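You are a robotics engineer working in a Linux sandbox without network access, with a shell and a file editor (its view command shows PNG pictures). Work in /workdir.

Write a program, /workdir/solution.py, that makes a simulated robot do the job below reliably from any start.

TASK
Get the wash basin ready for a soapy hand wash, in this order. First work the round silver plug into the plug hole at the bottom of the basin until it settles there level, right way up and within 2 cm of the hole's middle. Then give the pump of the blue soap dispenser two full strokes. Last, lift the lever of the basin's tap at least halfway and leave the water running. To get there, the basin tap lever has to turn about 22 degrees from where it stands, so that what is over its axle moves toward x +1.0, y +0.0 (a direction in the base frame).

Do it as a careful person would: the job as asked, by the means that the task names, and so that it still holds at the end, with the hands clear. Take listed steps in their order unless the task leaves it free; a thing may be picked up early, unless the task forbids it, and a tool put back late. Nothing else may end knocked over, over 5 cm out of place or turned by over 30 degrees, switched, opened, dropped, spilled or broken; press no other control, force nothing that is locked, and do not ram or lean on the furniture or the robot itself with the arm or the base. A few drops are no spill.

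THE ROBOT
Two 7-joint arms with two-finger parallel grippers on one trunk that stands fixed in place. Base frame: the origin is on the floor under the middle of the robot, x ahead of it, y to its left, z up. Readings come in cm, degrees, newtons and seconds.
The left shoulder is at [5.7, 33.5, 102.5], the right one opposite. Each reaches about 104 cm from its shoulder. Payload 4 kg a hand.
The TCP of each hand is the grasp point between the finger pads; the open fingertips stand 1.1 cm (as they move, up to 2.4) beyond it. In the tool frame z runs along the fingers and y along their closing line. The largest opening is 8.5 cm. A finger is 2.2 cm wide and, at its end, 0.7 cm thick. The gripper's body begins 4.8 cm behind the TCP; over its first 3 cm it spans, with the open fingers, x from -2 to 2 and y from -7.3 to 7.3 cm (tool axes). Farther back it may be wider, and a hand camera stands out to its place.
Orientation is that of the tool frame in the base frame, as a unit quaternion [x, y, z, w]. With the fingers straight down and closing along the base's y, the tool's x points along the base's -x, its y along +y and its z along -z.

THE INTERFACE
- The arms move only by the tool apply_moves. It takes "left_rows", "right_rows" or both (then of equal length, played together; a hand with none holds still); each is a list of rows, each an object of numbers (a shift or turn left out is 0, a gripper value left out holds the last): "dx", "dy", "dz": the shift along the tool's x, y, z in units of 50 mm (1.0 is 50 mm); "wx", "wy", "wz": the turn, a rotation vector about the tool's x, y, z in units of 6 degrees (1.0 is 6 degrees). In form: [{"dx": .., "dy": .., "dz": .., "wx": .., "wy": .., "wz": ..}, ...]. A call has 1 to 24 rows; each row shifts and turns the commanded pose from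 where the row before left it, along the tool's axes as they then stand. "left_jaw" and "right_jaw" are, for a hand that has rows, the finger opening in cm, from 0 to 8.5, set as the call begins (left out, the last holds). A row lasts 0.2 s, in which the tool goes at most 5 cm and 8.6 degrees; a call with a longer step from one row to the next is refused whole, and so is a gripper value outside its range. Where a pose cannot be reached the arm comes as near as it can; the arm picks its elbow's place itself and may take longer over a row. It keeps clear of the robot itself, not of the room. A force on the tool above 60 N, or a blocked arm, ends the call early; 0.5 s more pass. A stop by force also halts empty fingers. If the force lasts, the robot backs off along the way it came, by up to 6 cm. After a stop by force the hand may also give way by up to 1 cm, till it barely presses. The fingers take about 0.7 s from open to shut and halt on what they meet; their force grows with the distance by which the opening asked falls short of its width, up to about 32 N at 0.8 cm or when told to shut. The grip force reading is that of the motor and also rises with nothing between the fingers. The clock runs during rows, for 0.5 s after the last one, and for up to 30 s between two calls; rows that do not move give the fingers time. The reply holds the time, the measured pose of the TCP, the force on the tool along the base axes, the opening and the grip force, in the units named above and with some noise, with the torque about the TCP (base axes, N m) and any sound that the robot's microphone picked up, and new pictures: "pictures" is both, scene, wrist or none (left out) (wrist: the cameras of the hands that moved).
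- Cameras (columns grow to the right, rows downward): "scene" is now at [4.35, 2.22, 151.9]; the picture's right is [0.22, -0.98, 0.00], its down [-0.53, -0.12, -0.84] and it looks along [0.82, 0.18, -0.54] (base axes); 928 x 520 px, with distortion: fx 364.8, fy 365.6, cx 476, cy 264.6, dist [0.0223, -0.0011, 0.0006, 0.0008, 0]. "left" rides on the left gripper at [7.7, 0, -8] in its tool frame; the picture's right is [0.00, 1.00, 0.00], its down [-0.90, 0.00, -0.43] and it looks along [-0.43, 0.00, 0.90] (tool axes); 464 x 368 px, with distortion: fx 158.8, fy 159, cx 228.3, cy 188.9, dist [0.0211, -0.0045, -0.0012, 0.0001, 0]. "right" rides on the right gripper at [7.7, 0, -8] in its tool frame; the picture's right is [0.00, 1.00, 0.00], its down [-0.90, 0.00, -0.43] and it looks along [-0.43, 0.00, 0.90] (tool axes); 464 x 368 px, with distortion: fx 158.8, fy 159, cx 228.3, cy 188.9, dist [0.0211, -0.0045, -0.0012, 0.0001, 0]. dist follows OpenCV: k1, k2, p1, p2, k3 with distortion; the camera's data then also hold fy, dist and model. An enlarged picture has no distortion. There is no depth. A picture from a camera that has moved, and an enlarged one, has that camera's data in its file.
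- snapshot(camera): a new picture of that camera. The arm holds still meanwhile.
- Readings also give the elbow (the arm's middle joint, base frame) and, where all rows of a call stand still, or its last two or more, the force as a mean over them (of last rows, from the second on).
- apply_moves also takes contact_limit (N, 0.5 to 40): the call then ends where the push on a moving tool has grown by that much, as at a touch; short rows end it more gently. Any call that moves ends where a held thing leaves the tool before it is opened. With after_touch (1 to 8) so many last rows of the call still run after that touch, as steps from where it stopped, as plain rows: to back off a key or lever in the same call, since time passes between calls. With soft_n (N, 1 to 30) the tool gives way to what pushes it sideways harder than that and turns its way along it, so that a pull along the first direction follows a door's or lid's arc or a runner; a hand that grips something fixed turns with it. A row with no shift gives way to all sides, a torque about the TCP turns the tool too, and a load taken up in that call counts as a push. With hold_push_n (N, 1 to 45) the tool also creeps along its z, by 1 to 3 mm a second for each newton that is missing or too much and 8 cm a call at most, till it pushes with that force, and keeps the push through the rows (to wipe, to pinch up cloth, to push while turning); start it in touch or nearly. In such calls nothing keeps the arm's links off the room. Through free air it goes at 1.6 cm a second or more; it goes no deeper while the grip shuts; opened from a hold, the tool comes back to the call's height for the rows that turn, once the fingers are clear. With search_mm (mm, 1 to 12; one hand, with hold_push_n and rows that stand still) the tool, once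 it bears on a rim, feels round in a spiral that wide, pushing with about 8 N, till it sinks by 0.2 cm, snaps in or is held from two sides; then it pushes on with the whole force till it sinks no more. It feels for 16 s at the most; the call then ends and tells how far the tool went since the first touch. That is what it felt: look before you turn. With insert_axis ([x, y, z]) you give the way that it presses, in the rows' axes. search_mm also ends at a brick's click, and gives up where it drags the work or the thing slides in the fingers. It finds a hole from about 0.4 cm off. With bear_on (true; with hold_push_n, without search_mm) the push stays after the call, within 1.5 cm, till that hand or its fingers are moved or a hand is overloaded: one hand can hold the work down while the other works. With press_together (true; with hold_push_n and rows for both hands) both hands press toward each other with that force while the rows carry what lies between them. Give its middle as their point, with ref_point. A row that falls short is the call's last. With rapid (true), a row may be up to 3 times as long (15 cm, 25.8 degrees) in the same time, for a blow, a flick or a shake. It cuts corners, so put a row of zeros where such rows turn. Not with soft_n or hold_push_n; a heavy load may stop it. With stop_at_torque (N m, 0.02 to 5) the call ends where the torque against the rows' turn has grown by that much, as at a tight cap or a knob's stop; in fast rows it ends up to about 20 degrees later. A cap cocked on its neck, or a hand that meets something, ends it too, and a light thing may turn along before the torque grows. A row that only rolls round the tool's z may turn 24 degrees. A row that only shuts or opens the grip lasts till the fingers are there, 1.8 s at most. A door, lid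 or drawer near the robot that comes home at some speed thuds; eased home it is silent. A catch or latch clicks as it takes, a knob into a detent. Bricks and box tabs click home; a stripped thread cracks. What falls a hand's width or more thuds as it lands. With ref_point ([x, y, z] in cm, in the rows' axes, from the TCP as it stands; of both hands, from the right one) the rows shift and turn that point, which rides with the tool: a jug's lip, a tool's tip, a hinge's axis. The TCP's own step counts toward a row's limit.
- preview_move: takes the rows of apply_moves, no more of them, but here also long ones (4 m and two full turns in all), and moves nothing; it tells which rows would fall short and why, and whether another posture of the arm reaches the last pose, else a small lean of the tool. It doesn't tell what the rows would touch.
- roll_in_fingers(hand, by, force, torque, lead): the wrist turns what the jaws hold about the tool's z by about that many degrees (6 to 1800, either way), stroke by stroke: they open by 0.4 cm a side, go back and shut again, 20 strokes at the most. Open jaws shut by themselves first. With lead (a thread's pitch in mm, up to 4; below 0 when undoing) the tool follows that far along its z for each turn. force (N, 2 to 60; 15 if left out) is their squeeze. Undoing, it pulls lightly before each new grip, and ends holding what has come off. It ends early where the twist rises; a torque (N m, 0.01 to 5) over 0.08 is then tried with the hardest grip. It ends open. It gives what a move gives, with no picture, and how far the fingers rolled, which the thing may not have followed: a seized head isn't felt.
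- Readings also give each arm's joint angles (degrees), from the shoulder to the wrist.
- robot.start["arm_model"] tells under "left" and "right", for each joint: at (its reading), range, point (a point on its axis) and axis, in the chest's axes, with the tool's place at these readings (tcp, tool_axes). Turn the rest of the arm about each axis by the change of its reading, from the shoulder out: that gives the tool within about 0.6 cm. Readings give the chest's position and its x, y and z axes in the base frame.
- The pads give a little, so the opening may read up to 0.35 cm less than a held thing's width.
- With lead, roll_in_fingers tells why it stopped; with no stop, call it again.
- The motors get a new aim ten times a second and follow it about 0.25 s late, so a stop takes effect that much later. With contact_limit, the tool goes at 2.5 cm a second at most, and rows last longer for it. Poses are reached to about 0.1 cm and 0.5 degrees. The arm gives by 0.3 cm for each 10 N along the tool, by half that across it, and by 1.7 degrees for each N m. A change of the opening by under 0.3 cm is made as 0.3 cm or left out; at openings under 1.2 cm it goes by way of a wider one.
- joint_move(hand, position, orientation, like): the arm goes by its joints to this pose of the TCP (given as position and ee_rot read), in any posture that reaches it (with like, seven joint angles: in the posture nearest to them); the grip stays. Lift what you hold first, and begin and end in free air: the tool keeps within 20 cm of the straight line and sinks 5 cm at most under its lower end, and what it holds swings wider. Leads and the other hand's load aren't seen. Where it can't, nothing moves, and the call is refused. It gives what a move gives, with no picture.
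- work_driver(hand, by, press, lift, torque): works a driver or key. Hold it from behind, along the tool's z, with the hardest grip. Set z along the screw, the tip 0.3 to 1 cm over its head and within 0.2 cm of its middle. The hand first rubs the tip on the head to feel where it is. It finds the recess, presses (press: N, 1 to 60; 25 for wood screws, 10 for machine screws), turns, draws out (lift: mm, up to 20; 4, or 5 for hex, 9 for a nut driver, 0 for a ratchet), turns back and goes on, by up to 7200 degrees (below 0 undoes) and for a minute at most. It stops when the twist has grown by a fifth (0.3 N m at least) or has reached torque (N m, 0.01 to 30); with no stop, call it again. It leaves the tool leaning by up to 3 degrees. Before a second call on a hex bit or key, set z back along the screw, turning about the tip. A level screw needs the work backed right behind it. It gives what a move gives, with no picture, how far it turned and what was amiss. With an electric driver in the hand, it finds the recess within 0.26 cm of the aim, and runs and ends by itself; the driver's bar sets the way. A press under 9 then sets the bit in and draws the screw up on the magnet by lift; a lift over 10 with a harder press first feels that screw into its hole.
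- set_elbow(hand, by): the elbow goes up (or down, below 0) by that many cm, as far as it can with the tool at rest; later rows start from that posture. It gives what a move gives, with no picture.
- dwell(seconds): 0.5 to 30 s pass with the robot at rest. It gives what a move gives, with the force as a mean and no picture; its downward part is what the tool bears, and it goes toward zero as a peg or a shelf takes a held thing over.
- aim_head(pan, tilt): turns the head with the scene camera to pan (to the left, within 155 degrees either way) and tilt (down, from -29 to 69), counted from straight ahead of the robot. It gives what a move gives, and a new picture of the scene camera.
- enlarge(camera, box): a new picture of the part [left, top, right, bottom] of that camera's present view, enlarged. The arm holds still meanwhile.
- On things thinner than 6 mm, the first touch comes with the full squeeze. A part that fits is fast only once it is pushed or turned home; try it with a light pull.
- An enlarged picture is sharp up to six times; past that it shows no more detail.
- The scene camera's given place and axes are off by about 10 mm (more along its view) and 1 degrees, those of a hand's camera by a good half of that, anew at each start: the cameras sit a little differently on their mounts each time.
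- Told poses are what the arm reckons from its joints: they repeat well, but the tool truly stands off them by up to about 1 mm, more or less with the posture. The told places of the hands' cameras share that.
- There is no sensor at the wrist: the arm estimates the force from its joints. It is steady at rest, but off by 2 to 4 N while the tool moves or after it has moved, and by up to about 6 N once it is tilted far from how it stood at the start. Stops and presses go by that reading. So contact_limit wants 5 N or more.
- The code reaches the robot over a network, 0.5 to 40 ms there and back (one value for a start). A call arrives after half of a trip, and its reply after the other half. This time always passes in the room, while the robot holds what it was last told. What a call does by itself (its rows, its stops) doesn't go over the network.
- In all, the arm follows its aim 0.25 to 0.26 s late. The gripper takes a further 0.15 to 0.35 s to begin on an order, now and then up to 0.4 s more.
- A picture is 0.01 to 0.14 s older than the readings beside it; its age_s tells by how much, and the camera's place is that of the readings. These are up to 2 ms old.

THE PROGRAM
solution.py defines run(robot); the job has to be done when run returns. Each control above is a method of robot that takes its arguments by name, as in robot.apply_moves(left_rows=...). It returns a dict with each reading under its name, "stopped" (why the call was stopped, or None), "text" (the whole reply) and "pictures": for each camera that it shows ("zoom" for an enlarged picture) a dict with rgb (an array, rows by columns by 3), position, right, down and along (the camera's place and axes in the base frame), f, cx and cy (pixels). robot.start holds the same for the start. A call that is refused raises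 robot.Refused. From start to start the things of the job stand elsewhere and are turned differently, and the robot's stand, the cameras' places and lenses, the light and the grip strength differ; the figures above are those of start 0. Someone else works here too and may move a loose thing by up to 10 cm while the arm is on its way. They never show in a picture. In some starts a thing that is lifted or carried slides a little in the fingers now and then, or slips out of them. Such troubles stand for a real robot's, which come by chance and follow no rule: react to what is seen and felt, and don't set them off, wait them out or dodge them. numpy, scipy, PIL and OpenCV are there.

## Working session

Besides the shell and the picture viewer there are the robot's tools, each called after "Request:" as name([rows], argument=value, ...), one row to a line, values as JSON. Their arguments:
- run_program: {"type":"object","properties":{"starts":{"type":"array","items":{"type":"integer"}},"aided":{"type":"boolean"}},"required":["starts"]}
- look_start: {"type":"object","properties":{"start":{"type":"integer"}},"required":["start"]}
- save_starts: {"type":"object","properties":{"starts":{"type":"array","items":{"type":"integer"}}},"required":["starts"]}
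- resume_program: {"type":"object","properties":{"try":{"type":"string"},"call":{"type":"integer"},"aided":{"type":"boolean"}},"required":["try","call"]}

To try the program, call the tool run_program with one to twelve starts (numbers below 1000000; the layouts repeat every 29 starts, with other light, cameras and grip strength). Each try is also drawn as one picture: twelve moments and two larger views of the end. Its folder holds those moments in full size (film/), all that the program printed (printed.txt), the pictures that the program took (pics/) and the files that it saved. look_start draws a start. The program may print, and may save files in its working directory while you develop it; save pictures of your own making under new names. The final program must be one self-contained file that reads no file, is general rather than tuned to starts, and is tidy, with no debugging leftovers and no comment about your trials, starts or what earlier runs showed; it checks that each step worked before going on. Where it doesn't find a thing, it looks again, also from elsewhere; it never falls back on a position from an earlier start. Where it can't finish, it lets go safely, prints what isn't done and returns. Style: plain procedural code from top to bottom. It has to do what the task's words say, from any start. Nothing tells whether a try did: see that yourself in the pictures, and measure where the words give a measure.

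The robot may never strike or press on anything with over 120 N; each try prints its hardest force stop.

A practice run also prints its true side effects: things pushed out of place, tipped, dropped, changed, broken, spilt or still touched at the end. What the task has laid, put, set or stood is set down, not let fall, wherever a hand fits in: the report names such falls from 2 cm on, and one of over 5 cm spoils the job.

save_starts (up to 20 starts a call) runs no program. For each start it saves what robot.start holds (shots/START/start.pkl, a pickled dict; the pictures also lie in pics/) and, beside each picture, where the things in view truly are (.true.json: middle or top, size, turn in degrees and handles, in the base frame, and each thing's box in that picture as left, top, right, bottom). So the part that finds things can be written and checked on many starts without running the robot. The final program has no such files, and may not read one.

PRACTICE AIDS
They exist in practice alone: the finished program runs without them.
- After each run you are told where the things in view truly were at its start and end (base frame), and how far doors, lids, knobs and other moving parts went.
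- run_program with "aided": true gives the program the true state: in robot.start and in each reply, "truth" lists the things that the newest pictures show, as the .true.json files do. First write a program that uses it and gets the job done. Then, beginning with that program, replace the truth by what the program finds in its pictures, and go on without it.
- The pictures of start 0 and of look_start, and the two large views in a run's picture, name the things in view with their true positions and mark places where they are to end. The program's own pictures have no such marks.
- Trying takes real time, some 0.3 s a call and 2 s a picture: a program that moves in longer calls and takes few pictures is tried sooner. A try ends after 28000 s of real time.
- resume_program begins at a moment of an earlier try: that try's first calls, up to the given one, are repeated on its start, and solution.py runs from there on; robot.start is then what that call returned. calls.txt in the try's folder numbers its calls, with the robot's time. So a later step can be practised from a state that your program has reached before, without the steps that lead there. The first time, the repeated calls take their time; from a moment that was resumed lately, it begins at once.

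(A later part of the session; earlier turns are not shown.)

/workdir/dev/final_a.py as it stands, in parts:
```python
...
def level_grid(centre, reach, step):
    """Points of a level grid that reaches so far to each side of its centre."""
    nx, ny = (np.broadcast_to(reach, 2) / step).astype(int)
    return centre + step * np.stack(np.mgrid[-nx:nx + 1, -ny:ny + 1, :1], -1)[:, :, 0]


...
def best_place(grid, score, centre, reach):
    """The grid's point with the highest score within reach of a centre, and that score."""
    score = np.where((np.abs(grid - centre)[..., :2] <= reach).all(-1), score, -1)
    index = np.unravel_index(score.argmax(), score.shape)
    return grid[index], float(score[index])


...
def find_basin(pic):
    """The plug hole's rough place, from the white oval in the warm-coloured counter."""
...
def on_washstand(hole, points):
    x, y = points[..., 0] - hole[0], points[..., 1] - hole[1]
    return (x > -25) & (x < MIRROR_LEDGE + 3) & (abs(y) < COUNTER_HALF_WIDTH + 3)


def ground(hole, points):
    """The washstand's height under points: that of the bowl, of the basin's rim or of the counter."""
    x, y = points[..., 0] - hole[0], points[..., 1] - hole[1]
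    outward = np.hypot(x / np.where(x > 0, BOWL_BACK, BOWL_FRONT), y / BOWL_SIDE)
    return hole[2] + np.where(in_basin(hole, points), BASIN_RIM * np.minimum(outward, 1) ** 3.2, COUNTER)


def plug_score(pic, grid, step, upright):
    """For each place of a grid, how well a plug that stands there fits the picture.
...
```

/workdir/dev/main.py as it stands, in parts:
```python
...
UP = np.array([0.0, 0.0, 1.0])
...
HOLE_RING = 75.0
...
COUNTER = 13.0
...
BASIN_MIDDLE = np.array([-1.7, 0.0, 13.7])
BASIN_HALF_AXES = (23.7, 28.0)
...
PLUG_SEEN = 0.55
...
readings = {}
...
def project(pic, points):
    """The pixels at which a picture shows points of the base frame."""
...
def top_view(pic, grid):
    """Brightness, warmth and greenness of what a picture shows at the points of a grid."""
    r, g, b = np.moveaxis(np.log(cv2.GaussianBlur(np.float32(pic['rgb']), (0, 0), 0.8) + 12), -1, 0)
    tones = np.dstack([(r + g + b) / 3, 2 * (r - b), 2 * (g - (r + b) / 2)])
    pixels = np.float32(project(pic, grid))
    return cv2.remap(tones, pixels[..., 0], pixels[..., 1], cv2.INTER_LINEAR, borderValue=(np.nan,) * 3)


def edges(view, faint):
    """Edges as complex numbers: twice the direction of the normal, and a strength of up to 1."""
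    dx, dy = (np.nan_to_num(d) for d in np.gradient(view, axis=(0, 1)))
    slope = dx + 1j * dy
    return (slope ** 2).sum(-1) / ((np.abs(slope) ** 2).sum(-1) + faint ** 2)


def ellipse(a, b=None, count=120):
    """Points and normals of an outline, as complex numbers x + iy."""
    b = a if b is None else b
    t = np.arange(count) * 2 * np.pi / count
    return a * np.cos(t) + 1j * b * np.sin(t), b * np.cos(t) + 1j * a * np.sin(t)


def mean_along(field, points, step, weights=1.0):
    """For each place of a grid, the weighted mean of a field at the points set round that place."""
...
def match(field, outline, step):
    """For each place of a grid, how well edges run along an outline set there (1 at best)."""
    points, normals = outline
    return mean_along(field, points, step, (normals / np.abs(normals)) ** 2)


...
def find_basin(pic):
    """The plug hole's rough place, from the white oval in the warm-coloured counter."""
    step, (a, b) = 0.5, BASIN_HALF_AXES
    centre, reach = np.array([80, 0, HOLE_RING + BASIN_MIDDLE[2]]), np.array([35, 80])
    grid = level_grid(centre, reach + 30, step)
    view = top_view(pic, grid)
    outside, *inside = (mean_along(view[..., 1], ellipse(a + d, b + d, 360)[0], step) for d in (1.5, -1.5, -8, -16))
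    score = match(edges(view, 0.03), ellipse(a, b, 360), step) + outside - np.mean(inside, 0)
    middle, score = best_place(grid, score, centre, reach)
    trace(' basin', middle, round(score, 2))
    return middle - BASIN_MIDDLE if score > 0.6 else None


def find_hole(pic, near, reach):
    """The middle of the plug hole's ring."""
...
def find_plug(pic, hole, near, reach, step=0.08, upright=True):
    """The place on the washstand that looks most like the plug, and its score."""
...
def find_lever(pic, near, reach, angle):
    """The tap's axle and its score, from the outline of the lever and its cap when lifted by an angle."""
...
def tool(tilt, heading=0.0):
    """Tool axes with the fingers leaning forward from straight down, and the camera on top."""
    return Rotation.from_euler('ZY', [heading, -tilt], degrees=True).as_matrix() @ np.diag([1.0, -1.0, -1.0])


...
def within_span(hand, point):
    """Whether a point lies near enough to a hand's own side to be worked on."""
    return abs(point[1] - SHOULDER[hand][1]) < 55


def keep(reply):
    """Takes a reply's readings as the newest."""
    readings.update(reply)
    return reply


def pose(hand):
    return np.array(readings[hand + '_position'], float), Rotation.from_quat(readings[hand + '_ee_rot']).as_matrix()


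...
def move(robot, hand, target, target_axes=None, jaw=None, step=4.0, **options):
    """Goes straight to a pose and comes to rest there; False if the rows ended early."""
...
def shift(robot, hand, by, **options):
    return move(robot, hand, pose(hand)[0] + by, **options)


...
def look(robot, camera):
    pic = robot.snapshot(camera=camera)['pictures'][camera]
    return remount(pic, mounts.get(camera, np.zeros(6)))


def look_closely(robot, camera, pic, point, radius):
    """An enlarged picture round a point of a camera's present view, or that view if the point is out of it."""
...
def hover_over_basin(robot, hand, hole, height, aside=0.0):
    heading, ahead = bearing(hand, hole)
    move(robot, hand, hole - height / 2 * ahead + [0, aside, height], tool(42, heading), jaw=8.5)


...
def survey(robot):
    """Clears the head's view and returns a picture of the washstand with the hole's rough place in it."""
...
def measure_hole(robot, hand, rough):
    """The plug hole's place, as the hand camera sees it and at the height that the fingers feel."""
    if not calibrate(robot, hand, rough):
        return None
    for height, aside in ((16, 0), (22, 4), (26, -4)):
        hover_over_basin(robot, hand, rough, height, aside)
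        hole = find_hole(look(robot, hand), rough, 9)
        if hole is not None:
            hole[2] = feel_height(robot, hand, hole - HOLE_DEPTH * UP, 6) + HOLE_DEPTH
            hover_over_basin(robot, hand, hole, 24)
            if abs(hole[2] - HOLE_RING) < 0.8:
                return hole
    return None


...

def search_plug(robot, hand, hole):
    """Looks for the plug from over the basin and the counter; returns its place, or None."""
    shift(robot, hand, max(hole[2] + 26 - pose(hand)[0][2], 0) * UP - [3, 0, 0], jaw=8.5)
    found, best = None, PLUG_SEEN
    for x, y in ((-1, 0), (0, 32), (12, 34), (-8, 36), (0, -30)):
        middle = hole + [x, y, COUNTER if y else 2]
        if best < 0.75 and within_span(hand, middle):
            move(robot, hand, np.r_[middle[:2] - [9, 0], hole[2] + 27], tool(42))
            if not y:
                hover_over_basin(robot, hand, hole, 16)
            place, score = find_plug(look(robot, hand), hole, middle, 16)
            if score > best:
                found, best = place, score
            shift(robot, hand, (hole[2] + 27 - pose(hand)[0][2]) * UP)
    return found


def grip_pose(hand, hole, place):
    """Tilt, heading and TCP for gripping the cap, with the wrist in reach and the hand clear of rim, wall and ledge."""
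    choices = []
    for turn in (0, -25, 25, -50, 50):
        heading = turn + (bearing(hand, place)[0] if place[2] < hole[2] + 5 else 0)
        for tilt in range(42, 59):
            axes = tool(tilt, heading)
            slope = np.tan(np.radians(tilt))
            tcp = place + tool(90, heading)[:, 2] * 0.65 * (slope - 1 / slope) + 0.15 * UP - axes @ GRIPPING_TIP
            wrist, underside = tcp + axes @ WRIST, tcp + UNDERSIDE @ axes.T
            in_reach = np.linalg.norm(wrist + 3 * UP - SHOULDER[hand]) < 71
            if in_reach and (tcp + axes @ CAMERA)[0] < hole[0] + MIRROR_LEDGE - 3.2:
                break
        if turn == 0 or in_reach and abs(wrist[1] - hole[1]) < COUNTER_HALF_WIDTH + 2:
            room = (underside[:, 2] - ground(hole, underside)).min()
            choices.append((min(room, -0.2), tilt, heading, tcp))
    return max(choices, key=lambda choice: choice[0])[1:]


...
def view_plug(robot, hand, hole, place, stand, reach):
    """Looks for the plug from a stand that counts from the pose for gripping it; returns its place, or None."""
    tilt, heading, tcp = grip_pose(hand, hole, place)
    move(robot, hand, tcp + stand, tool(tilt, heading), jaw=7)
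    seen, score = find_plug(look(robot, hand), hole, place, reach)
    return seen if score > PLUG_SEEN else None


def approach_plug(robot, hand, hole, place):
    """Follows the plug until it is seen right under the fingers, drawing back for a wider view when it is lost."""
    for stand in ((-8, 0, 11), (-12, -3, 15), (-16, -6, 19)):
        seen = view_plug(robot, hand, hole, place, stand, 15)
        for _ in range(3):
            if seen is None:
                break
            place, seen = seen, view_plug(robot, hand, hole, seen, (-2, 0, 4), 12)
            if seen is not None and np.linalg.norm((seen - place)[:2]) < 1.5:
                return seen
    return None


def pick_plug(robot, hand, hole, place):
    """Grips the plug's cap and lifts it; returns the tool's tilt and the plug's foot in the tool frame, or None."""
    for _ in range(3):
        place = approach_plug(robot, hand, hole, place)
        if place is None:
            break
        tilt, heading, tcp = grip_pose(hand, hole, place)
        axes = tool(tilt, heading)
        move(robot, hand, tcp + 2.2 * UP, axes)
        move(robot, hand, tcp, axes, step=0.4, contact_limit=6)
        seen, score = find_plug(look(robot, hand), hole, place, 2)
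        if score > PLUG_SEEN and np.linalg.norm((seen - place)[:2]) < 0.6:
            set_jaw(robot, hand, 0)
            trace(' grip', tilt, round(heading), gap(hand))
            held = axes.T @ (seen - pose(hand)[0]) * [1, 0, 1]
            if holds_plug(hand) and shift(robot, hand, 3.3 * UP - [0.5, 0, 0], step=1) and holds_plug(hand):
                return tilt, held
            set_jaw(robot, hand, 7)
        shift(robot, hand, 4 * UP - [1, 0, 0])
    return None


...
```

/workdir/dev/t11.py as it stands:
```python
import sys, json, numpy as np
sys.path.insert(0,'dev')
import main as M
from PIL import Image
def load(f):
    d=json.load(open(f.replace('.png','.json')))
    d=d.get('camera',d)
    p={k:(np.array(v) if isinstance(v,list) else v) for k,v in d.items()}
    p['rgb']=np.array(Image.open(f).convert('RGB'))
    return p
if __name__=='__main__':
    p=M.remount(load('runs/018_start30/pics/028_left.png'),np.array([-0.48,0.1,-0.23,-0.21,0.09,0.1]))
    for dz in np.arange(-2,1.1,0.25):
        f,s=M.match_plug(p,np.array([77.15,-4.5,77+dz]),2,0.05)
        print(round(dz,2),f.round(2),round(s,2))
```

View /workdir/dev/v3333.png

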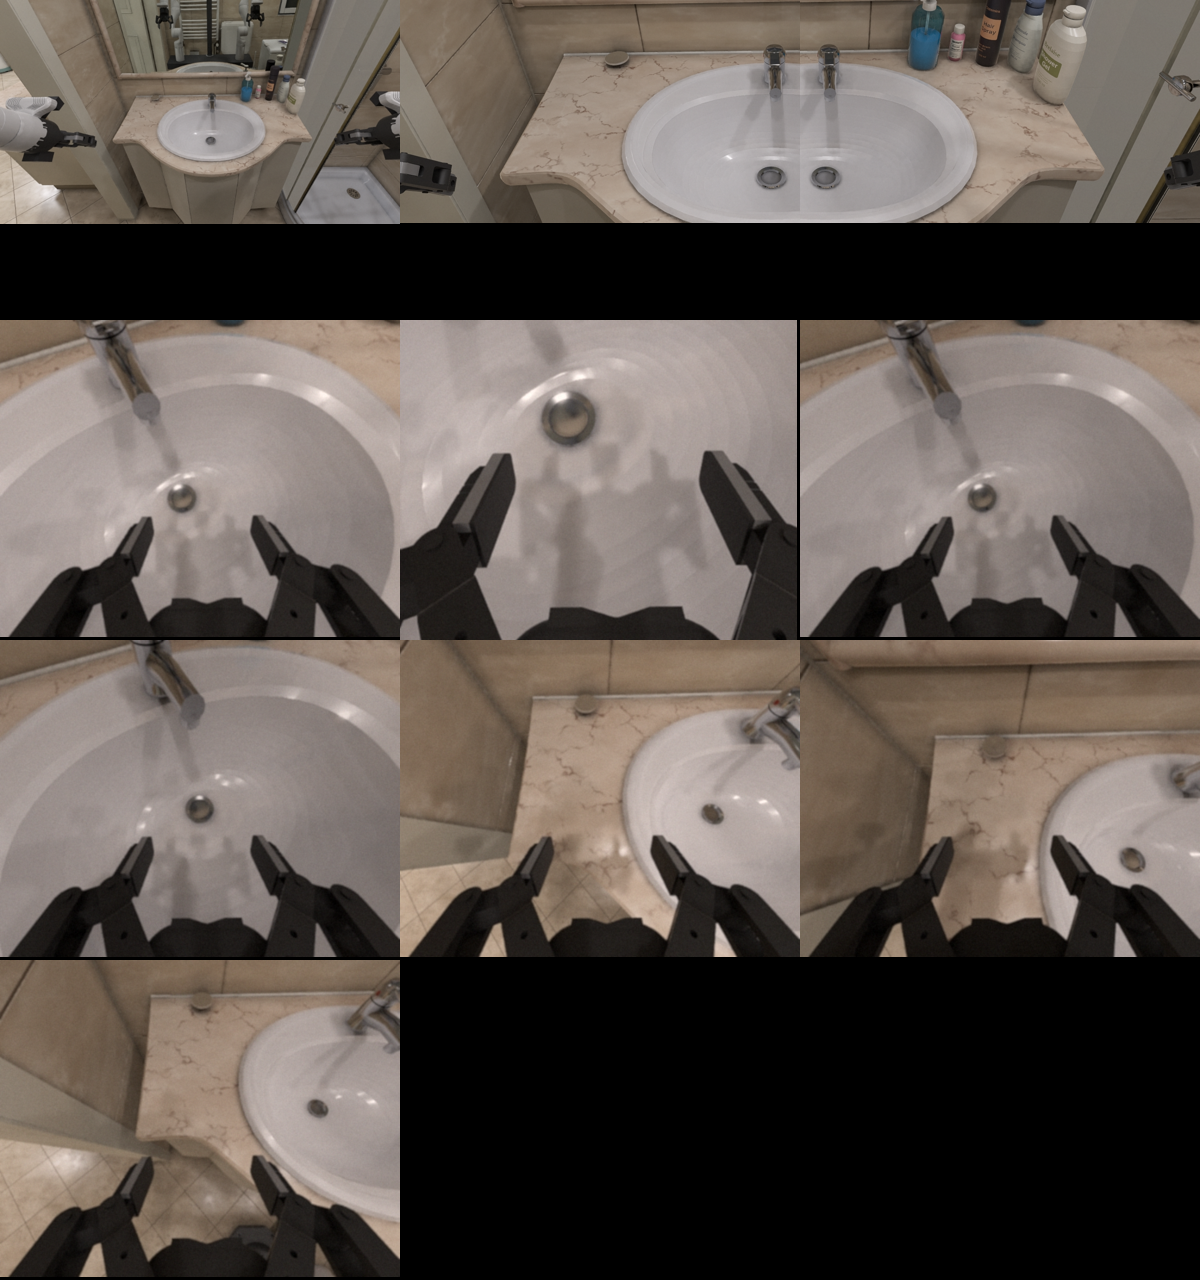

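```bash
cd /workdir && cat > dev/t15.py <<'EOF'
import sys,glob,json
sys.path.insert(0,'dev')
from t11 import load, M
import numpy as np
M.trace=lambda *a:None
d='runs/038_start3333/pics/'
sc=load(d+'005_scene.png'); rough=M.find_basin(sc); print('rough',rough)
def tops(pic,hole,near,reach,step,n=4):
    grid=M.level_grid(near,np.add(reach,3),step); grid[...,2]=M.ground(hole,grid)
    s=M.plug_score(pic,grid,step,True)
    may=M.on_washstand(hole,grid)&((grid[...,2]<hole[2]+4)|(grid[...,2]>hole[2]+M.COUNTER-.1))
    out=[]
    for m in (may,1):
        t=s*m; o=[]
        for _ in range(n):
            p,v=M.best_place(grid,t,near,reach); o.append(((p-hole)[:2].round(1).tolist(),round(v,2))); t=np.where(np.linalg.norm((grid-p)[...,:2],axis=-1)<3,-1,t)
        out.append(o)
    return out
for f,side in (('006_zoom',1),('007_zoom',-1)):
    print(f,*tops(load(d+f+'.png'),rough,rough+[5,34*side,13],(28,22),.15),sep='\n   ')
hole=np.array([77.3,.5,75]); 
z=load(d+'012_zoom.png'); 
for f,xy in (('029_left',(0,32)),('032_left',(12,34)),('036_left',(-8,36))):
    print(f,*tops(load(d+f+'.png'),hole,hole+[*xy,13],16,.08),sep='\n   ')
print('true',np.array([101.2,35.4])-hole[:2])
print(load(d+'006_zoom.png')['rgb'].shape, z['rgb'].shape)
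EOF
python dev/t15.py
```

```text
rough [77.2 -3.5 75. ]
006_zoom
   [([23.0, 34.4], 0.5), ([-10.8, 43.8], 0.39), ([20.3, 28.4], 0.31), ([-15.5, 27.1], 0.3)]
   [([23.0, 34.4], 0.5), ([-10.8, 43.8], 0.39), ([20.3, 28.4], 0.31), ([-15.5, 27.1], 0.3)]
007_zoom
   [([24.2, -27.7], 0.42), ([28.0, -28.9], 0.35), ([-9.1, -43.8], 0.33), ([3.2, -41.6], 0.3)]
   [([31.2, -30.0], 0.45), ([24.2, -27.7], 0.42), ([28.0, -28.9], 0.35), ([32.1, -24.4], 0.35)]
029_left
   [([-15.7, 44.3], 0.35), ([-10.7, 20.9], 0.34), ([-8.5, 32.2], 0.28), ([-9.8, 23.9], 0.26)]
   [([-15.7, 44.3], 0.35), ([-10.7, 20.9], 0.34), ([-8.5, 32.2], 0.28), ([-9.8, 23.9], 0.26)]
032_left
   [([1.0, 44.0], 0.35), ([-3.7, 46.2], 0.34), ([-0.1, 25.0], 0.32), ([1.0, 49.0], 0.3)]
   [([1.0, 44.0], 0.35), ([-3.7, 46.2], 0.34), ([-0.1, 25.0], 0.32), ([1.0, 49.0], 0.3)]
036_left
   [([-17.5, 24.8], 0.37), ([-10.0, 44.2], 0.35), ([-23.4, 21.5], 0.34), ([-19.8, 51.4], 0.33)]
   [([-17.5, 24.8], 0.37), ([-10.0, 44.2], 0.35), ([-23.4, 21.5], 0.34), ([-19.8, 51.4], 0.33)]
true [23.9 34.9]
(518, 928, 3) (374, 464, 3)
```

```bash
cd /workdir && cat > dev/h6.py <<'EOF'


def run(robot):
    import pickle
    keep(robot.start)
    scene, rough = survey(robot)
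    true = np.array([t['centre'] for t in readings['truth'] if 'plug' in t['name']][0]) - UP
    D = dict(true=true, rough=rough, pics=[])
    for side in (1, -1):
        D['pics'].append((f'head{side}', look_closely(robot, 'scene', scene, rough + [5, 34 * side, COUNTER], 22)))
    hand = 'left' if within_span('left', rough) else 'right'
    hole = D['hole'] = measure_hole(robot, hand, rough)
    true = np.r_[true[:2], hole[2] + COUNTER]
    def shots(tag, middle, radius):
        pic = look(robot, hand)
        D['pics'] += [(tag, pic), (tag + 'z', look_closely(robot, hand, pic, middle, radius))]
    shift(robot, hand, 3 * UP - [3, 0, 0])
    for x, y in ((0, 32), (14, 36)):
        middle = hole + [x, y, COUNTER]
        move(robot, hand, np.r_[middle[:2] - [11, 0], hole[2] + 25], tool(50))
        shots(f's{x}', middle, 14)
    tilt, heading, tcp = grip_pose(hand, hole, true)
    axes = tool(tilt, heading)
    for tag, stand, radius in (('far', (-8, 0, 11), 12), ('near', (-2, 0, 4), 6), ('over', (0, 0, 2.2), 5)):
        move(robot, hand, tcp + stand, axes, jaw=7)
        if tag == 'over':
            move(robot, hand, tcp, axes, step=0.4, contact_limit=6)
        shots(tag, true + UP, radius)
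    shift(robot, hand, 4 * UP)
    pickle.dump(D, open('views.pkl', 'wb'))
EOF
cat dev/main.py dev/h6.py > solution.py
```

```text
(no output)
```

Request:
run_program(starts=[3333,85,114,143,172,60,89,76], aided=true)

```text
start 3333: the program ran to its end; ended at 45 s after 34 calls; force stops 0; side effects: none; picture: runs/039_start3333/film.png
truly, at the start (base frame, cm): basin plug middle [101.2, 35.4, 89.0], turned 177.0 degrees; soap dispenser pump middle [98.9, -21.1, 105.7], slid to -0.0 (shut 0.0, open 1.4); basin tap lever middle [91.6, -0.5, 95.7], turned to -0.0 degrees (shut 0.0, open 28.0)
truly, at the end (base frame, cm): basin plug middle [93.3, 30.7, 89.0], turned 170.0 degrees; soap dispenser pump middle [98.9, -21.1, 105.7], slid to -0.0 (shut 0.0, open 1.4); basin tap lever middle [91.6, -0.5, 95.7], turned to -0.0 degrees (shut 0.0, open 28.0)
truly, parts that move: soap dispenser pump slides from 0 (shut) to 14 (open) mm: -0 at the start, -0 to -0 on the way, -0 at the end; basin tap lever turns from 0 (shut) to 28 (open) degrees: -0 at the start, -0 to -0 on the way, -0 at the end; vanity centre door turns from 0 (shut) to 88 (open) degrees: 0 at the start, 0 to 0 on the way, 0 at the end; vanity second door turns from 0 (shut) to 88 (open) degrees: 0 at the start, 0 to 0 on the way, 0 at the end; vanity fourth door turns from 0 (shut) to 88 (open) degrees: 0 at the start, 0 to 0 on the way, 0 at the end

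start 85: the program ran to its end; ended at 46 s after 34 calls; force stops 0; side effects: none; picture: runs/039_start85/film.png
truly, at the start (base frame, cm): basin plug middle [101.2, 35.4, 89.0], turned 177.0 degrees; soap dispenser pump middle [98.9, -21.1, 105.7], slid to -0.0 (shut 0.0, open 1.4); basin tap lever middle [91.6, -0.5, 95.7], turned to -0.0 degrees (shut 0.0, open 28.0)
truly, at the end (base frame, cm): basin plug middle [101.2, 35.4, 89.0], turned 177.0 degrees; soap dispenser pump middle [98.9, -21.1, 105.7], slid to -0.0 (shut 0.0, open 1.4); basin tap lever middle [91.6, -0.5, 95.7], turned to -0.0 degrees (shut 0.0, open 28.0)
truly, parts that move: soap dispenser pump slides from 0 (shut) to 14 (open) mm: -0 at the start, -0 to -0 on the way, -0 at the end; basin tap lever turns from 0 (shut) to 28 (open) degrees: -0 at the start, -0 to -0 on the way, -0 at the end; vanity centre door turns from 0 (shut) to 88 (open) degrees: 0 at the start, 0 to 0 on the way, 0 at the end; vanity second door turns from 0 (shut) to 88 (open) degrees: 0 at the start, 0 to 0 on the way, 0 at the end; vanity fourth door turns from 0 (shut) to 88 (open) degrees: 0 at the start, 0 to 0 on the way, 0 at the end

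start 114: the program ran to its end; ended at 45 s after 34 calls; force stops 0; side effects: none; picture: runs/039_start114/film.png
truly, at the start (base frame, cm): basin plug middle [101.2, 35.4, 89.0], turned 177.0 degrees; soap dispenser pump middle [98.9, -21.1, 105.7], slid to -0.0 (shut 0.0, open 1.4); basin tap lever middle [91.6, -0.5, 95.7], turned to -0.0 degrees (shut 0.0, open 28.0)
truly, at the end (base frame, cm): basin plug middle [101.2, 35.4, 89.0], turned 177.0 degrees; soap dispenser pump middle [98.9, -21.1, 105.7], slid to -0.0 (shut 0.0, open 1.4); basin tap lever middle [91.6, -0.5, 95.7], turned to -0.0 degrees (shut 0.0, open 28.0)
truly, parts that move: soap dispenser pump slides from 0 (shut) to 14 (open) mm: -0 at the start, -0 to -0 on the way, -0 at the end; basin tap lever turns from 0 (shut) to 28 (open) degrees: -0 at the start, -0 to -0 on the way, -0 at the end; vanity second door turns from 0 (shut) to 88 (open) degrees: 0 at the start, 0 to 0 on the way, 0 at the end; vanity centre door turns from 0 (shut) to 88 (open) degrees: 0 at the start, 0 to 0 on the way, 0 at the end; vanity fourth door turns from 0 (shut) to 88 (open) degrees: 0 at the start, 0 to 0 on the way, 0 at the end

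start 143: the program ran to its end; ended at 47 s after 34 calls; force stops 0; side effects: none; picture: runs/039_start143/film.png
truly, at the start (base frame, cm): basin plug middle [101.2, 35.4, 89.0], turned 177.0 degrees; soap dispenser pump middle [98.9, -21.1, 105.7], slid to -0.0 (shut 0.0, open 1.4); basin tap lever middle [91.6, -0.5, 95.7], turned to -0.0 degrees (shut 0.0, open 28.0)
truly, at the end (base frame, cm): basin plug middle [101.2, 35.4, 89.0], turned 177.0 degrees; soap dispenser pump middle [98.9, -21.1, 105.7], slid to -0.0 (shut 0.0, open 1.4); basin tap lever middle [91.6, -0.5, 95.7], turned to -0.0 degrees (shut 0.0, open 28.0)
truly, parts that move: soap dispenser pump slides from 0 (shut) to 14 (open) mm: -0 at the start, -0 to -0 on the way, -0 at the end; basin tap lever turns from 0 (shut) to 28 (open) degrees: -0 at the start, -0 to -0 on the way, -0 at the end; vanity centre door turns from 0 (shut) to 88 (open) degrees: 0 at the start, 0 to 0 on the way, 0 at the end; vanity second door turns from 0 (shut) to 88 (open) degrees: 0 at the start, 0 to 0 on the way, 0 at the end; vanity fourth door turns from 0 (shut) to 88 (open) degrees: 0 at the start, 0 to 0 on the way, 0 at the end

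start 172: the program ran to its end; ended at 46 s after 34 calls; force stops 0; side effects: none; picture: runs/039_start172/film.png
truly, at the start (base frame, cm): basin plug middle [101.2, 35.4, 89.0], turned 177.0 degrees; soap dispenser pump middle [98.9, -21.1, 105.7], slid to -0.0 (shut 0.0, open 1.4); basin tap lever middle [91.6, -0.5, 95.7], turned to -0.0 degrees (shut 0.0, open 28.0)
truly, at the end (base frame, cm): basin plug middle [101.2, 35.4, 89.0], turned 177.0 degrees; soap dispenser pump middle [98.9, -21.1, 105.7], slid to -0.0 (shut 0.0, open 1.4); basin tap lever middle [91.6, -0.5, 95.7], turned to -0.0 degrees (shut 0.0, open 28.0)
truly, parts that move: soap dispenser pump slides from 0 (shut) to 14 (open) mm: -0 at the start, -0 to -0 on the way, -0 at the end; basin tap lever turns from 0 (shut) to 28 (open) degrees: -0 at the start, -0 to -0 on the way, -0 at the end; vanity centre door turns from 0 (shut) to 88 (open) degrees: 0 at the start, 0 to 0 on the way, 0 at the end; vanity second door turns from 0 (shut) to 88 (open) degrees: 0 at the start, 0 to 0 on the way, 0 at the end; vanity fourth door turns from 0 (shut) to 88 (open) degrees: 0 at the start, 0 to 0 on the way, 0 at the end

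start 60: the program ran to its end; ended at 46 s after 34 calls; force stops 0; side effects: none; picture: runs/039_start60/film.png
truly, at the start (base frame, cm): basin plug middle [98.2, 34.9, 89.0], turned -43.0 degrees; soap dispenser pump middle [98.9, -30.4, 105.7], slid to -0.0 (shut 0.0, open 1.4); basin tap lever middle [91.6, -10.5, 95.7], turned to -0.0 degrees (shut 0.0, open 28.0)
truly, at the end (base frame, cm): basin plug middle [98.2, 34.9, 89.0], turned -43.0 degrees; soap dispenser pump middle [98.9, -30.4, 105.7], slid to -0.0 (shut 0.0, open 1.4); basin tap lever middle [91.6, -10.5, 95.7], turned to -0.0 degrees (shut 0.0, open 28.0)
truly, parts that move: soap dispenser pump slides from 0 (shut) to 14 (open) mm: -0 at the start, -0 to -0 on the way, -0 at the end; basin tap lever turns from 0 (shut) to 28 (open) degrees: -0 at the start, -0 to -0 on the way, -0 at the end; vanity second door turns from 0 (shut) to 88 (open) degrees: 0 at the start, 0 to 0 on the way, 0 at the end; vanity centre door turns from 0 (shut) to 88 (open) degrees: 0 at the start, 0 to 0 on the way, 0 at the end; vanity fourth door turns from 0 (shut) to 88 (open) degrees: 0 at the start, 0 to 0 on the way, 0 at the end

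start 89: the program ran to its end; ended at 46 s after 34 calls; force stops 0; side effects: none; picture: runs/039_start89/film.png
truly, at the start (base frame, cm): basin plug middle [98.2, 34.9, 89.0], turned -43.0 degrees; soap dispenser pump middle [98.9, -30.4, 105.7], slid to -0.0 (shut 0.0, open 1.4); basin tap lever middle [91.6, -10.5, 95.7], turned to -0.0 degrees (shut 0.0, open 28.0)
truly, at the end (base frame, cm): basin plug middle [98.2, 34.9, 89.0], turned -43.0 degrees; soap dispenser pump middle [98.9, -30.4, 105.7], slid to -0.0 (shut 0.0, open 1.4); basin tap lever middle [91.6, -10.5, 95.7], turned to -0.0 degrees (shut 0.0, open 28.0)
truly, parts that move: soap dispenser pump slides from 0 (shut) to 14 (open) mm: -0 at the start, -0 to -0 on the way, -0 at the end; basin tap lever turns from 0 (shut) to 28 (open) degrees: -0 at the start, -0 to -0 on the way, -0 at the end; vanity second door turns from 0 (shut) to 88 (open) degrees: 0 at the start, 0 to 0 on the way, 0 at the end; vanity centre door turns from 0 (shut) to 88 (open) degrees: 0 at the start, 0 to 0 on the way, 0 at the end; vanity fourth door turns from 0 (shut) to 88 (open) degrees: 0 at the start, 0 to 0 on the way, 0 at the end

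start 76: the program ran to its end; ended at 46 s after 34 calls; force stops 0; side effects: none; picture: runs/039_start76/film.png
truly, at the start (base frame, cm): basin plug middle [69.9, 49.4, 89.0], turned 163.0 degrees; soap dispenser pump middle [98.9, -9.5, 105.7], slid to -0.0 (shut 0.0, open 1.4); basin tap lever middle [91.6, 4.5, 95.7], turned to -0.0 degrees (shut 0.0, open 28.0)
truly, at the end (base frame, cm): basin plug middle [69.9, 49.4, 89.0], turned 163.0 degrees; soap dispenser pump middle [98.9, -9.5, 105.7], slid to -0.0 (shut 0.0, open 1.4); basin tap lever middle [91.6, 4.5, 95.7], turned to -0.0 degrees (shut 0.0, open 28.0)
truly, parts that move: soap dispenser pump slides from 0 (shut) to 14 (open) mm: -0 at the start, -0 to -0 on the way, -0 at the end; basin tap lever turns from 0 (shut) to 28 (open) degrees: -0 at the start, -0 to -0 on the way, -0 at the end; vanity centre door turns from 0 (shut) to 88 (open) degrees: 0 at the start, 0 to 0 on the way, 0 at the end; vanity second door turns from 0 (shut) to 88 (open) degrees: 0 at the start, 0 to 0 on the way, 0 at the end; vanity fourth door turns from 0 (shut) to 88 (open) degrees: 0 at the start, 0 to 0 on the way, 0 at the end; vanity first door turns from 0 (shut) to 88 (open) degrees: 0 at the start, 0 to 0 on the way, 0 at the end
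```

```bash
cd /workdir && cat > dev/t16.py <<'EOF'
import sys,glob,pickle
sys.path.insert(0,'dev')
import main as M, numpy as np
M.trace=lambda *a:None
def ev(D,tag,pic,fn):
    head=tag.startswith('head')
    hole=D['rough'] if head else D['hole']
    true=np.r_[D['true'][:2],hole[2]+13]
    if D.get('moved') is not None and tag[:3] in('nea','ove'): true=D['moved']
    if head: near,reach,step=hole+[5,34*int(tag[4:]),13],(28,22),.15
    elif tag[0]=='s': near,reach,step=hole+([0,32,13] if tag[1]=='0' else [14,36,13]),16,.08
    else: near,reach,step=true,{'f':15,'n':12,'o':4}[tag[0]],.08
    grid=M.level_grid(near,np.add(reach,3),step); grid[...,2]=M.ground(hole,grid)
    may=M.on_washstand(hole,grid)&((grid[...,2]<hole[2]+4)|(grid[...,2]>hole[2]+12.9))
    s=fn(pic,grid,step)*may*(np.abs(grid-near)[...,:2]<=reach).all(-1)
    d=np.linalg.norm((grid-true)[...,:2],axis=-1)
    r=7 if head else 1.5
    if head and (d<r).any():
        i=np.unravel_index(np.where(d<r,s,-1).argmax(),s.shape); d=np.linalg.norm((grid-grid[i])[...,:2],axis=-1); r=1.5
    return (s[d<r].max() if (d<r).any() else 0), s[d>r+1].max()
DS={}
for f in sorted(glob.glob('runs/039_*/views.pkl')):
    n=f.split('start')[1].split('/')[0]; DS[n]=pickle.load(open(f,'rb'))
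DS['3333']['moved']=np.array([93.3,30.7,DS['3333']['hole'][2]+13])
def table(fn):
    print('     '+' '.join(f'{t:>6}' for t,_ in DS['85']['pics']))
    for n,D in DS.items():
        print(f'{n:>4} '+' '.join('%3d/%2d'%tuple(100*np.array(ev(D,t,p,fn))) for t,p in D['pics']))
if __name__=='__main__':
    table(lambda p,g,s:M.plug_score(p,g,s,True))
    from PIL import Image
    W=Image.new('RGB',(1200,400))
    for j,n in enumerate(('3333','114')):
        D=DS[n]
        for i,t in enumerate(('head1','s0','s0z','s14z','far','farz')):
            p=dict(D['pics'])[t]; c=np.r_[D['true'][:2],89]
            if t=='head1': c=c+np.r_[(D['rough']-D['hole'])[:2],0]
            u,v=M.project(p,c); h=p['f']*7/((c-p['position'])@p['along'])
            W.paste(Image.fromarray(p['rgb']).crop((u-h,v-h,u+h,v+h)).resize((200,200),Image.BICUBIC),(200*i,200*j))
    W.save('dev/v16.png')
EOF
python dev/t16.py
```

```text
      head1 head-1     s0    s0z    s14   s14z    far   farz   near  nearz   over  overz
 114  73/33   0/47   0/38   0/24  37/37  74/28  68/48  96/34 108/34 109/28 112/39 107/35
 143  83/29   0/43   0/36   0/32  49/35  79/25  76/40  95/31 109/41 106/29 112/40 102/37
 172  75/30   0/43   0/33   0/29  43/31  83/28  75/39  97/29 110/45 106/32 114/38 107/31
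3333  48/37   0/44   0/32   0/24  28/38  75/31  64/31  89/31  31/50   7/27  12/32   0/18
  60  86/31   0/38   0/34   0/28  71/36  89/32  86/34  94/29 103/36  98/30  78/39  80/28
  76  70/26   0/46  52/32  38/24   0/37   0/27  94/49 107/29  88/37  90/29  87/42  95/36
  85  71/32   0/46   0/37   0/25  37/31  79/29  72/35  98/27 107/46 107/33 113/37 104/33
  89  75/31   0/41   0/42   0/30  66/44  90/28  78/35  98/30  97/48 104/28  79/50  83/37
```

View /workdir/dev/v16.png

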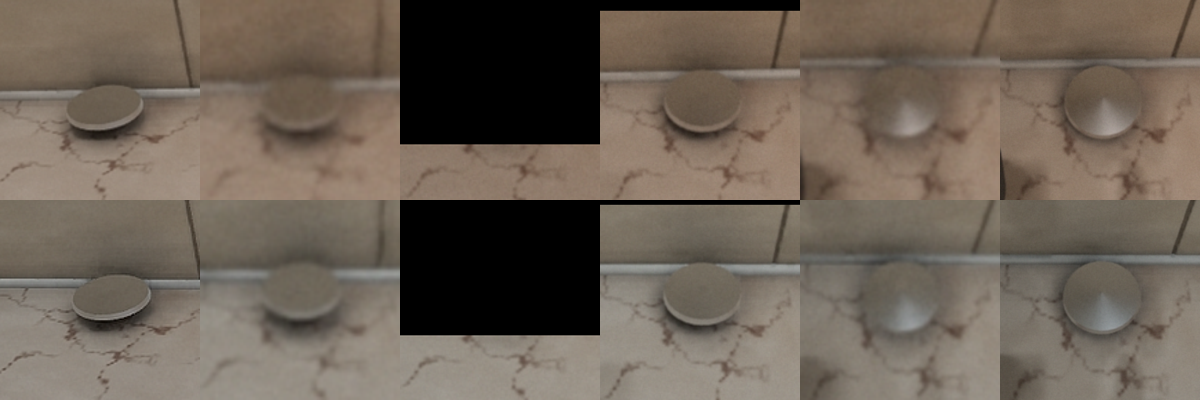

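```bash
cd /workdir && python - <<'EOF'
s=open('dev/main.py').read()
def sub(old,new):
    global s
    assert s.count(old)==1,(s.count(old),old)
    s=s.replace(old,new)
a=s.index('def search_plug('); b=s.index('def grip_pose(')
s=s[:a]+'''def look_for_plug(robot, hand, hole, near, reach):
    """The plug's likeliest place and its score, in an enlarged picture: the shiny cap's outline can be faint."""
    return find_plug(look_closely(robot, hand, look(robot, hand), near + UP, reach + 3), hole, near, reach)


def search_plug(robot, hand, hole):
    """Looks for the plug from over the basin and the counter; returns its place, or None."""
    shift(robot, hand, max(hole[2] + 26 - pose(hand)[0][2], 0) * UP - [3, 0, 0], jaw=8.5)
    hover_over_basin(robot, hand, hole, 16)
    best = look_for_plug(robot, hand, hole, hole, 13)
    hover_over_basin(robot, hand, hole, 26)
    for x, y in ((0, 24), (-6, 40), (14, 38), (15, 19), (0, -30)):
        middle = hole + [x, y, COUNTER]
        if best[1] < 0.7 and within_span(hand, middle):
            move(robot, hand, middle + [-11, 0, 13], tool(50))
            best = max(best, look_for_plug(robot, hand, hole, middle, 13), key=lambda fit: fit[1])
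    place, score = best
    return place if score > PLUG_SEEN else None


'''+s[b:]
sub('''    seen, score = find_plug(look(robot, hand), hole, place, reach)
''','''    seen, score = look_for_plug(robot, hand, hole, place, reach)
''')
sub("view_plug(robot, hand, hole, place, stand, 15)","view_plug(robot, hand, hole, place, stand, 13)")
sub("view_plug(robot, hand, hole, seen, (-2, 0, 4), 12)","view_plug(robot, hand, hole, seen, (-2, 0, 4), 5)")
sub("seen, score = find_plug(look(robot, hand), hole, place, 2)","seen, score = look_for_plug(robot, hand, hole, place, 2)")
open('dev/main.py','w').write(s)
EOF
cat > dev/t17.py <<'EOF'
import sys,glob,re
sys.path.insert(0,'dev')
from t11 import load, M
import numpy as np
last=[]
M.trace=lambda *a:last.append(a)
R={k:[] for k in('basin','head','hole','emptyzoom','shut','lifted','liftedmax<20')}
for d in sorted(glob.glob('runs/03[78]_*')):
    fs=sorted(f for f in glob.glob(d+'/pics/*.png') if '/000_' not in f)
    sc=load(fs[0]); rough=M.find_basin(sc); R['basin'].append(last[-1][-1])
    R['head'].append(M.find_plug(load(fs[1]),rough,rough+[5,34,13],(28,22),.15)[1])
    h=[i for i,f in enumerate(fs) if re.search('left|right',f)]
    hole=M.find_hole(load(fs[h[1]]),rough,9); R['hole'].append(last[-1][-1])
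    R['emptyzoom'].append(M.find_plug(load(fs[h[0]+1]),hole,hole,6)[1])
    if len(fs)>20:
        ax,s=M.find_lever(load(fs[-2]),hole+M.TAP_AXLE,2.5,0); R['shut'].append(s)
        p=load(fs[-1]); f=[M.find_lever(p,ax,1.0,a)[1] for a in range(0,29,4)]
        R['lifted'].append(max(f[5:])); R['liftedmax<20'].append(max(f[:5]))
for k,v in R.items(): print(k,np.sort(np.round(v,2))[[0,1,2,len(v)//2,-2,-1]])
EOF
python dev/t17.py
```

```text
Traceback (most recent call last):
  File "/workdir/dev/t17.py", line 11, in <module>
    R['head'].append(M.find_plug(load(fs[1]),rough,rough+[5,34,13],(28,22),.15)[1])
                                                   ~~~~~^~~~~~~~~~
TypeError: unsupported operand type(s) for +: 'NoneType' and 'list'
```

```bash
cd /workdir && sed -i "s|    sc=load(fs\[0\]); rough=M.find_basin(sc); R\['basin'\].append(last\[-1\]\[-1\])|    while True:\n        sc=load(fs[0]); rough=M.find_basin(sc); R['basin'].append(last[-1][-1])\n        if rough is not None or 'scene' not in fs[1]: break\n        print(d,fs[0][-13:],last[-1]); fs=fs[1:]\n    if rough is None: print('none',d,last[-1]); continue|" dev/t17.py && python dev/t17.py
```

```text
runs/037_start51 005_scene.png (' basin', array([74.5, -4.5, 88.7]), 0.6)Traceback (most recent call last):
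  File "/workdir/dev/t17.py", line 18, in <module>
    R['emptyzoom'].append(M.find_plug(load(fs[h[0]+1]),hole,hole,6)[1])
                          ~~~~~~~~~~~^^^^^^^^^^^^^^^^^^^^^^^^^^^^^^
  File "/workdir/dev/main.py", line 210, in find_plug
    grid = level_grid(near, np.add(reach, 3), step)
  File "/workdir/dev/main.py", line 100, in level_grid
    return centre + step * np.stack(np.mgrid[-nx:nx + 1, -ny:ny + 1, :1], -1)[:, :, 0]
           ~~~~~~~^~~~~~~~~~~~~~~~~~~~~~~~~~~~~~~~~~~~~~~~~~~~~~~~~~~~~~~~~~~~~~~~~~~~
TypeError: unsupported operand type(s) for +: 'NoneType' and 'float'
```

```bash
cd /workdir && cat > dev/t17.py <<'EOF'
import sys,glob,re
sys.path.insert(0,'dev')
from t11 import load, M
import numpy as np
last=[]
M.trace=lambda *a:last.append(a)
for d in sorted(glob.glob('runs/03[78]_*')):
    fs=sorted(f for f in glob.glob(d+'/pics/*.png') if '/000_' not in f)
    b=[]
    for f in [f for f in fs if 'scene' in f]:
        rough=M.find_basin(load(f)); b.append(last[-1][-1])
    z=[f for f in fs if 'zoom' in f][0]
    head=M.find_plug(load(z),rough,rough+[5,34,13],(28,22),.15)[1]
    h=[i for i,f in enumerate(fs) if re.search('left|right',f)]
    hs=[]
    for i in h[1:4]:
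        hole=M.find_hole(load(fs[i]),rough,9); hs.append((fs[i][-13:-4].strip('/'),last[-1][-1]))
        if hole is not None: break
    if hole is None: hole=last[-1][1]
    M.find_hole(load(fs[h[0]+1]),rough,9); hz=last[-1][-1]
    e=M.find_plug(load(fs[h[0]+1]),hole,hole,6)[1]
    ax,s=M.find_lever(load(fs[-2]),hole+M.TAP_AXLE,2.5,0)
    p=load(fs[-1]); f=[M.find_lever(p,ax,1.0,a)[1] for a in range(0,29,4)]
    print(d[14:],'basin',b,'head %.2f'%head,'hole',[x[1] for x in hs],'z',hz,'empty %.2f shut %.2f up %.2f/%.2f'%(e,s,max(f[5:]),max(f[:5])))
EOF
python dev/t17.py
```

```text
48 basin [1.17] head 0.94 hole [0.96] z 1.13 empty 0.32 shut 1.47 up 1.21/0.75
49 basin [0.93] head 0.99 hole [0.73] z 1.03 empty 0.33 shut 1.25 up 1.13/0.86
50 basin [1.13] head 0.98 hole [1.01] z 1.16 empty 0.33 shut 1.59 up 1.03/0.71
51 basin [0.6, 0.68] head 0.77 hole [0.9] z 0.91 empty 0.32 shut 1.40 up 1.15/0.88
52 basin [1.13] head 0.92 hole [0.93] z 1.16 empty 0.33 shut 1.41 up 1.30/1.11
54 basin [1.12] head 0.97 hole [0.96] z 0.98 empty 0.30 shut 1.54 up 1.13/0.81
55 basin [1.1] head 0.91 hole [1.04] z 1.21 empty 0.30 shut 1.60 up 1.07/0.76
56 basin [1.0] head 0.85 hole [0.54, 0.4, 0.21] z 0.59 empty 0.15 shut 0.30 up 0.19/0.25
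57 basin [0.8] head 0.84 hole [0.95] z 0.86 empty 0.28 shut 1.45 up 1.08/0.88
58 basin [1.18] head 0.96 hole [1.06] z 1.16 empty 0.31 shut 1.56 up 1.14/0.91
59 basin [1.0] head 0.80 hole [1.11] z 1.25 empty 0.20 shut 1.64 up 1.27/0.90
73 basin [0.82] head 0.85 hole [0.67] z 0.9 empty 0.41 shut 1.58 up 1.10/0.86
1017 basin [1.13] head 0.80 hole [1.02] z 1.23 empty 0.37 shut 1.34 up 1.06/0.90
12345 basin [1.05] head 0.87 hole [0.96] z 1.19 empty 0.32 shut 1.60 up 1.13/0.66
2048 basin [0.98] head 0.63 hole [0.92] z 1.13 empty 0.45 shut 1.52 up 1.20/1.03
3333 basin [1.06] head 0.50 hole [0.81] z 0.96 empty 0.38 shut 0.00 up 0.05/0.04
4711 basin [1.12] head 0.99 hole [1.0] z 1.05 empty 0.29 shut 1.29 up 1.10/0.72
5150 basin [1.06] head 0.85 hole [0.99] z 1.18 empty 0.34 shut 1.48 up 1.25/1.02
54321 basin [1.04] head 0.91 hole [0.89] z 1.11 empty 0.35 shut 1.48 up 1.07/0.67
6006 basin [0.97] head 0.82 hole [0.96] z 1.1 empty 0.51 shut 1.56 up 1.24/0.86
7919 basin [1.09] head 0.81 hole [0.94] z 1.2 empty 0.41 shut 1.64 up 1.04/0.81
8128 basin [0.8] head 0.69 hole [0.91] z 1.12 empty 0.34 shut 1.54 up 1.16/0.91
9473 basin [0.96] head 0.85 hole [1.03] z 1.22 empty 0.36 shut 1.60 up 1.01/0.87
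99991 basin [1.06] head 0.96 hole [0.79] z 1.07 empty 0.42 shut 1.51 up 1.03/0.61
```

```bash
cd /workdir && cat > dev/t18.py <<'EOF'
import sys,glob,re
sys.path.insert(0,'dev')
from t11 import load, M
import numpy as np
from main import *
def parts(pic,scale=1.0):
    step, (a, b) = 0.5, np.multiply(BASIN_HALF_AXES,scale)
    centre, reach = np.array([80, 0, HOLE_RING + BASIN_MIDDLE[2]]), np.array([35, 80])
    grid = level_grid(centre, reach + 30, step)
    view = top_view(pic, grid)
    outside, *inside = (mean_along(view[..., 1], ellipse(a + d, b + d, 360)[0], step) for d in (1.5, -1.5, -8, -16))
    e=match(edges(view, 0.03), ellipse(a, b, 360), step); w=outside - np.mean(inside, 0)
    p,s=best_place(grid,e+w,centre,reach)
    d=np.linalg.norm((grid-p)[...,:2],axis=-1); i=np.unravel_index(d.argmin(),d.shape)
    return s,e[i],w[i],best_place(grid,np.where(d>8,e+w,-1),centre,reach)[1],p
rows=[]
for f in sorted(glob.glob('runs/03[0-9]_*/pics/00[3-7]_scene.png')):
    p=load(f); s,e,w,bg,pl=parts(p); rows.append((s,e,w,bg,f,pl))
rows.sort(key=lambda r:r[0])
for s,e,w,bg,f,pl in rows[:7]:
    p=load(f)
    print(f[5:],'%.2f e %.2f w %.2f bg %.2f'%(s,e,w,bg),pl[:2],[round(parts(p,k)[0],2) for k in (.94,.97,1.03,1.06)])
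print(len(rows),'bg max',max(r[3] for r in rows))
EOF
python dev/t18.py
```

```text
037_start51/pics/005_scene.png 0.60 e 0.40 w 0.19 bg 0.40 [74.5 -4.5] [1.06, 0.89, 0.63, 0.75]
037_start51/pics/006_scene.png 0.68 e 0.46 w 0.22 bg 0.36 [74. -4.] [0.98, 0.99, 0.61, 0.67]
035_start22/pics/005_scene.png 0.74 e 0.54 w 0.20 bg 0.51 [76.5 -5. ] [0.51, 0.55, 1.03, 0.88]
038_start8128/pics/005_scene.png 0.80 e 0.59 w 0.21 bg 0.36 [74.5  4. ] [0.71, 1.0, 0.57, 0.56]
037_start57/pics/005_scene.png 0.80 e 0.58 w 0.22 bg 0.33 [74.   0.5] [0.8, 1.04, 0.61, 0.67]
037_start73/pics/005_scene.png 0.82 e 0.61 w 0.21 bg 0.38 [ 63.  -43.5] [0.53, 0.63, 0.8, 0.58]
034_start15/pics/005_scene.png 0.83 e 0.55 w 0.28 bg 0.44 [ 60.5 -43.5] [0.83, 1.0, 0.63, 0.66]
57 bg max 0.5589630007743835
```

```bash
cd /workdir && python - <<'EOF'
s=open('dev/main.py').read()
def sub(old,new):
    global s
    assert s.count(old)==1,(s.count(old),old)
    s=s.replace(old,new)
sub('''    score = match(edges(view, 0.03), ellipse(a, b, 360), step) + outside - np.mean(inside, 0)
    middle, score = best_place(grid, score, centre, reach)
''','''    # The head camera's place is known only roughly, and with it the rim's size in the picture.
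    field = edges(view, 0.03)
    rim = np.max([match(field, ellipse(a * size, b * size, 360), step) for size in np.linspace(0.94, 1.06, 7)], 0)
    middle, score = best_place(grid, rim + outside - np.mean(inside, 0), centre, reach)
''')
sub("return middle - BASIN_MIDDLE if score > 0.6 else None","return middle - BASIN_MIDDLE if score > 0.7 else None")
sub("hole = find_hole(look(robot, hand), rough, 9)","hole = find_hole(look_closely(robot, hand, look(robot, hand), rough, 12), rough, 9)")
open('dev/main.py','w').write(s)
EOF
cat > dev/t19.py <<'EOF'
import sys,glob,re,time
sys.path.insert(0,'dev')
from t11 import load, M
import numpy as np
last=[]; M.trace=lambda *a:last.append(a)
hy={0:.5,1:-4.5,2:-9.5,3:5.5,5:-4.5,8:5.5,9:5.5,12:-9.5,13:5.5,15:-44.5,17:5.5,18:5.5,22:-4.5,24:-44.5,26:5.5}
S=[];E=[]
for f in sorted(glob.glob('runs/0[23][0-9]_*/pics/00[3-7]_scene.png')):
    n=int(f.split('start')[1].split('/')[0])%29; y=hy.get(n,.5); true=np.array([62.3 if y<-40 else 77.3,y])
    t=time.process_time(); r=M.find_basin(load(f)); t=time.process_time()-t
    S.append(last[-1][-1]); E.append((last[-1][1]-M.BASIN_MIDDLE)[:2]-true)
print(len(S),np.sort(S)[:6],np.median(S),'err max',np.abs(E).max(0),'cpu',round(t,2))
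EOF
python dev/t19.py; cp dev/main.py solution.py
```

```text
72 [0.84 0.95 0.97 0.97 0.97 0.99] 1.1 err max [4.4 3.5] cpu 0.19
```

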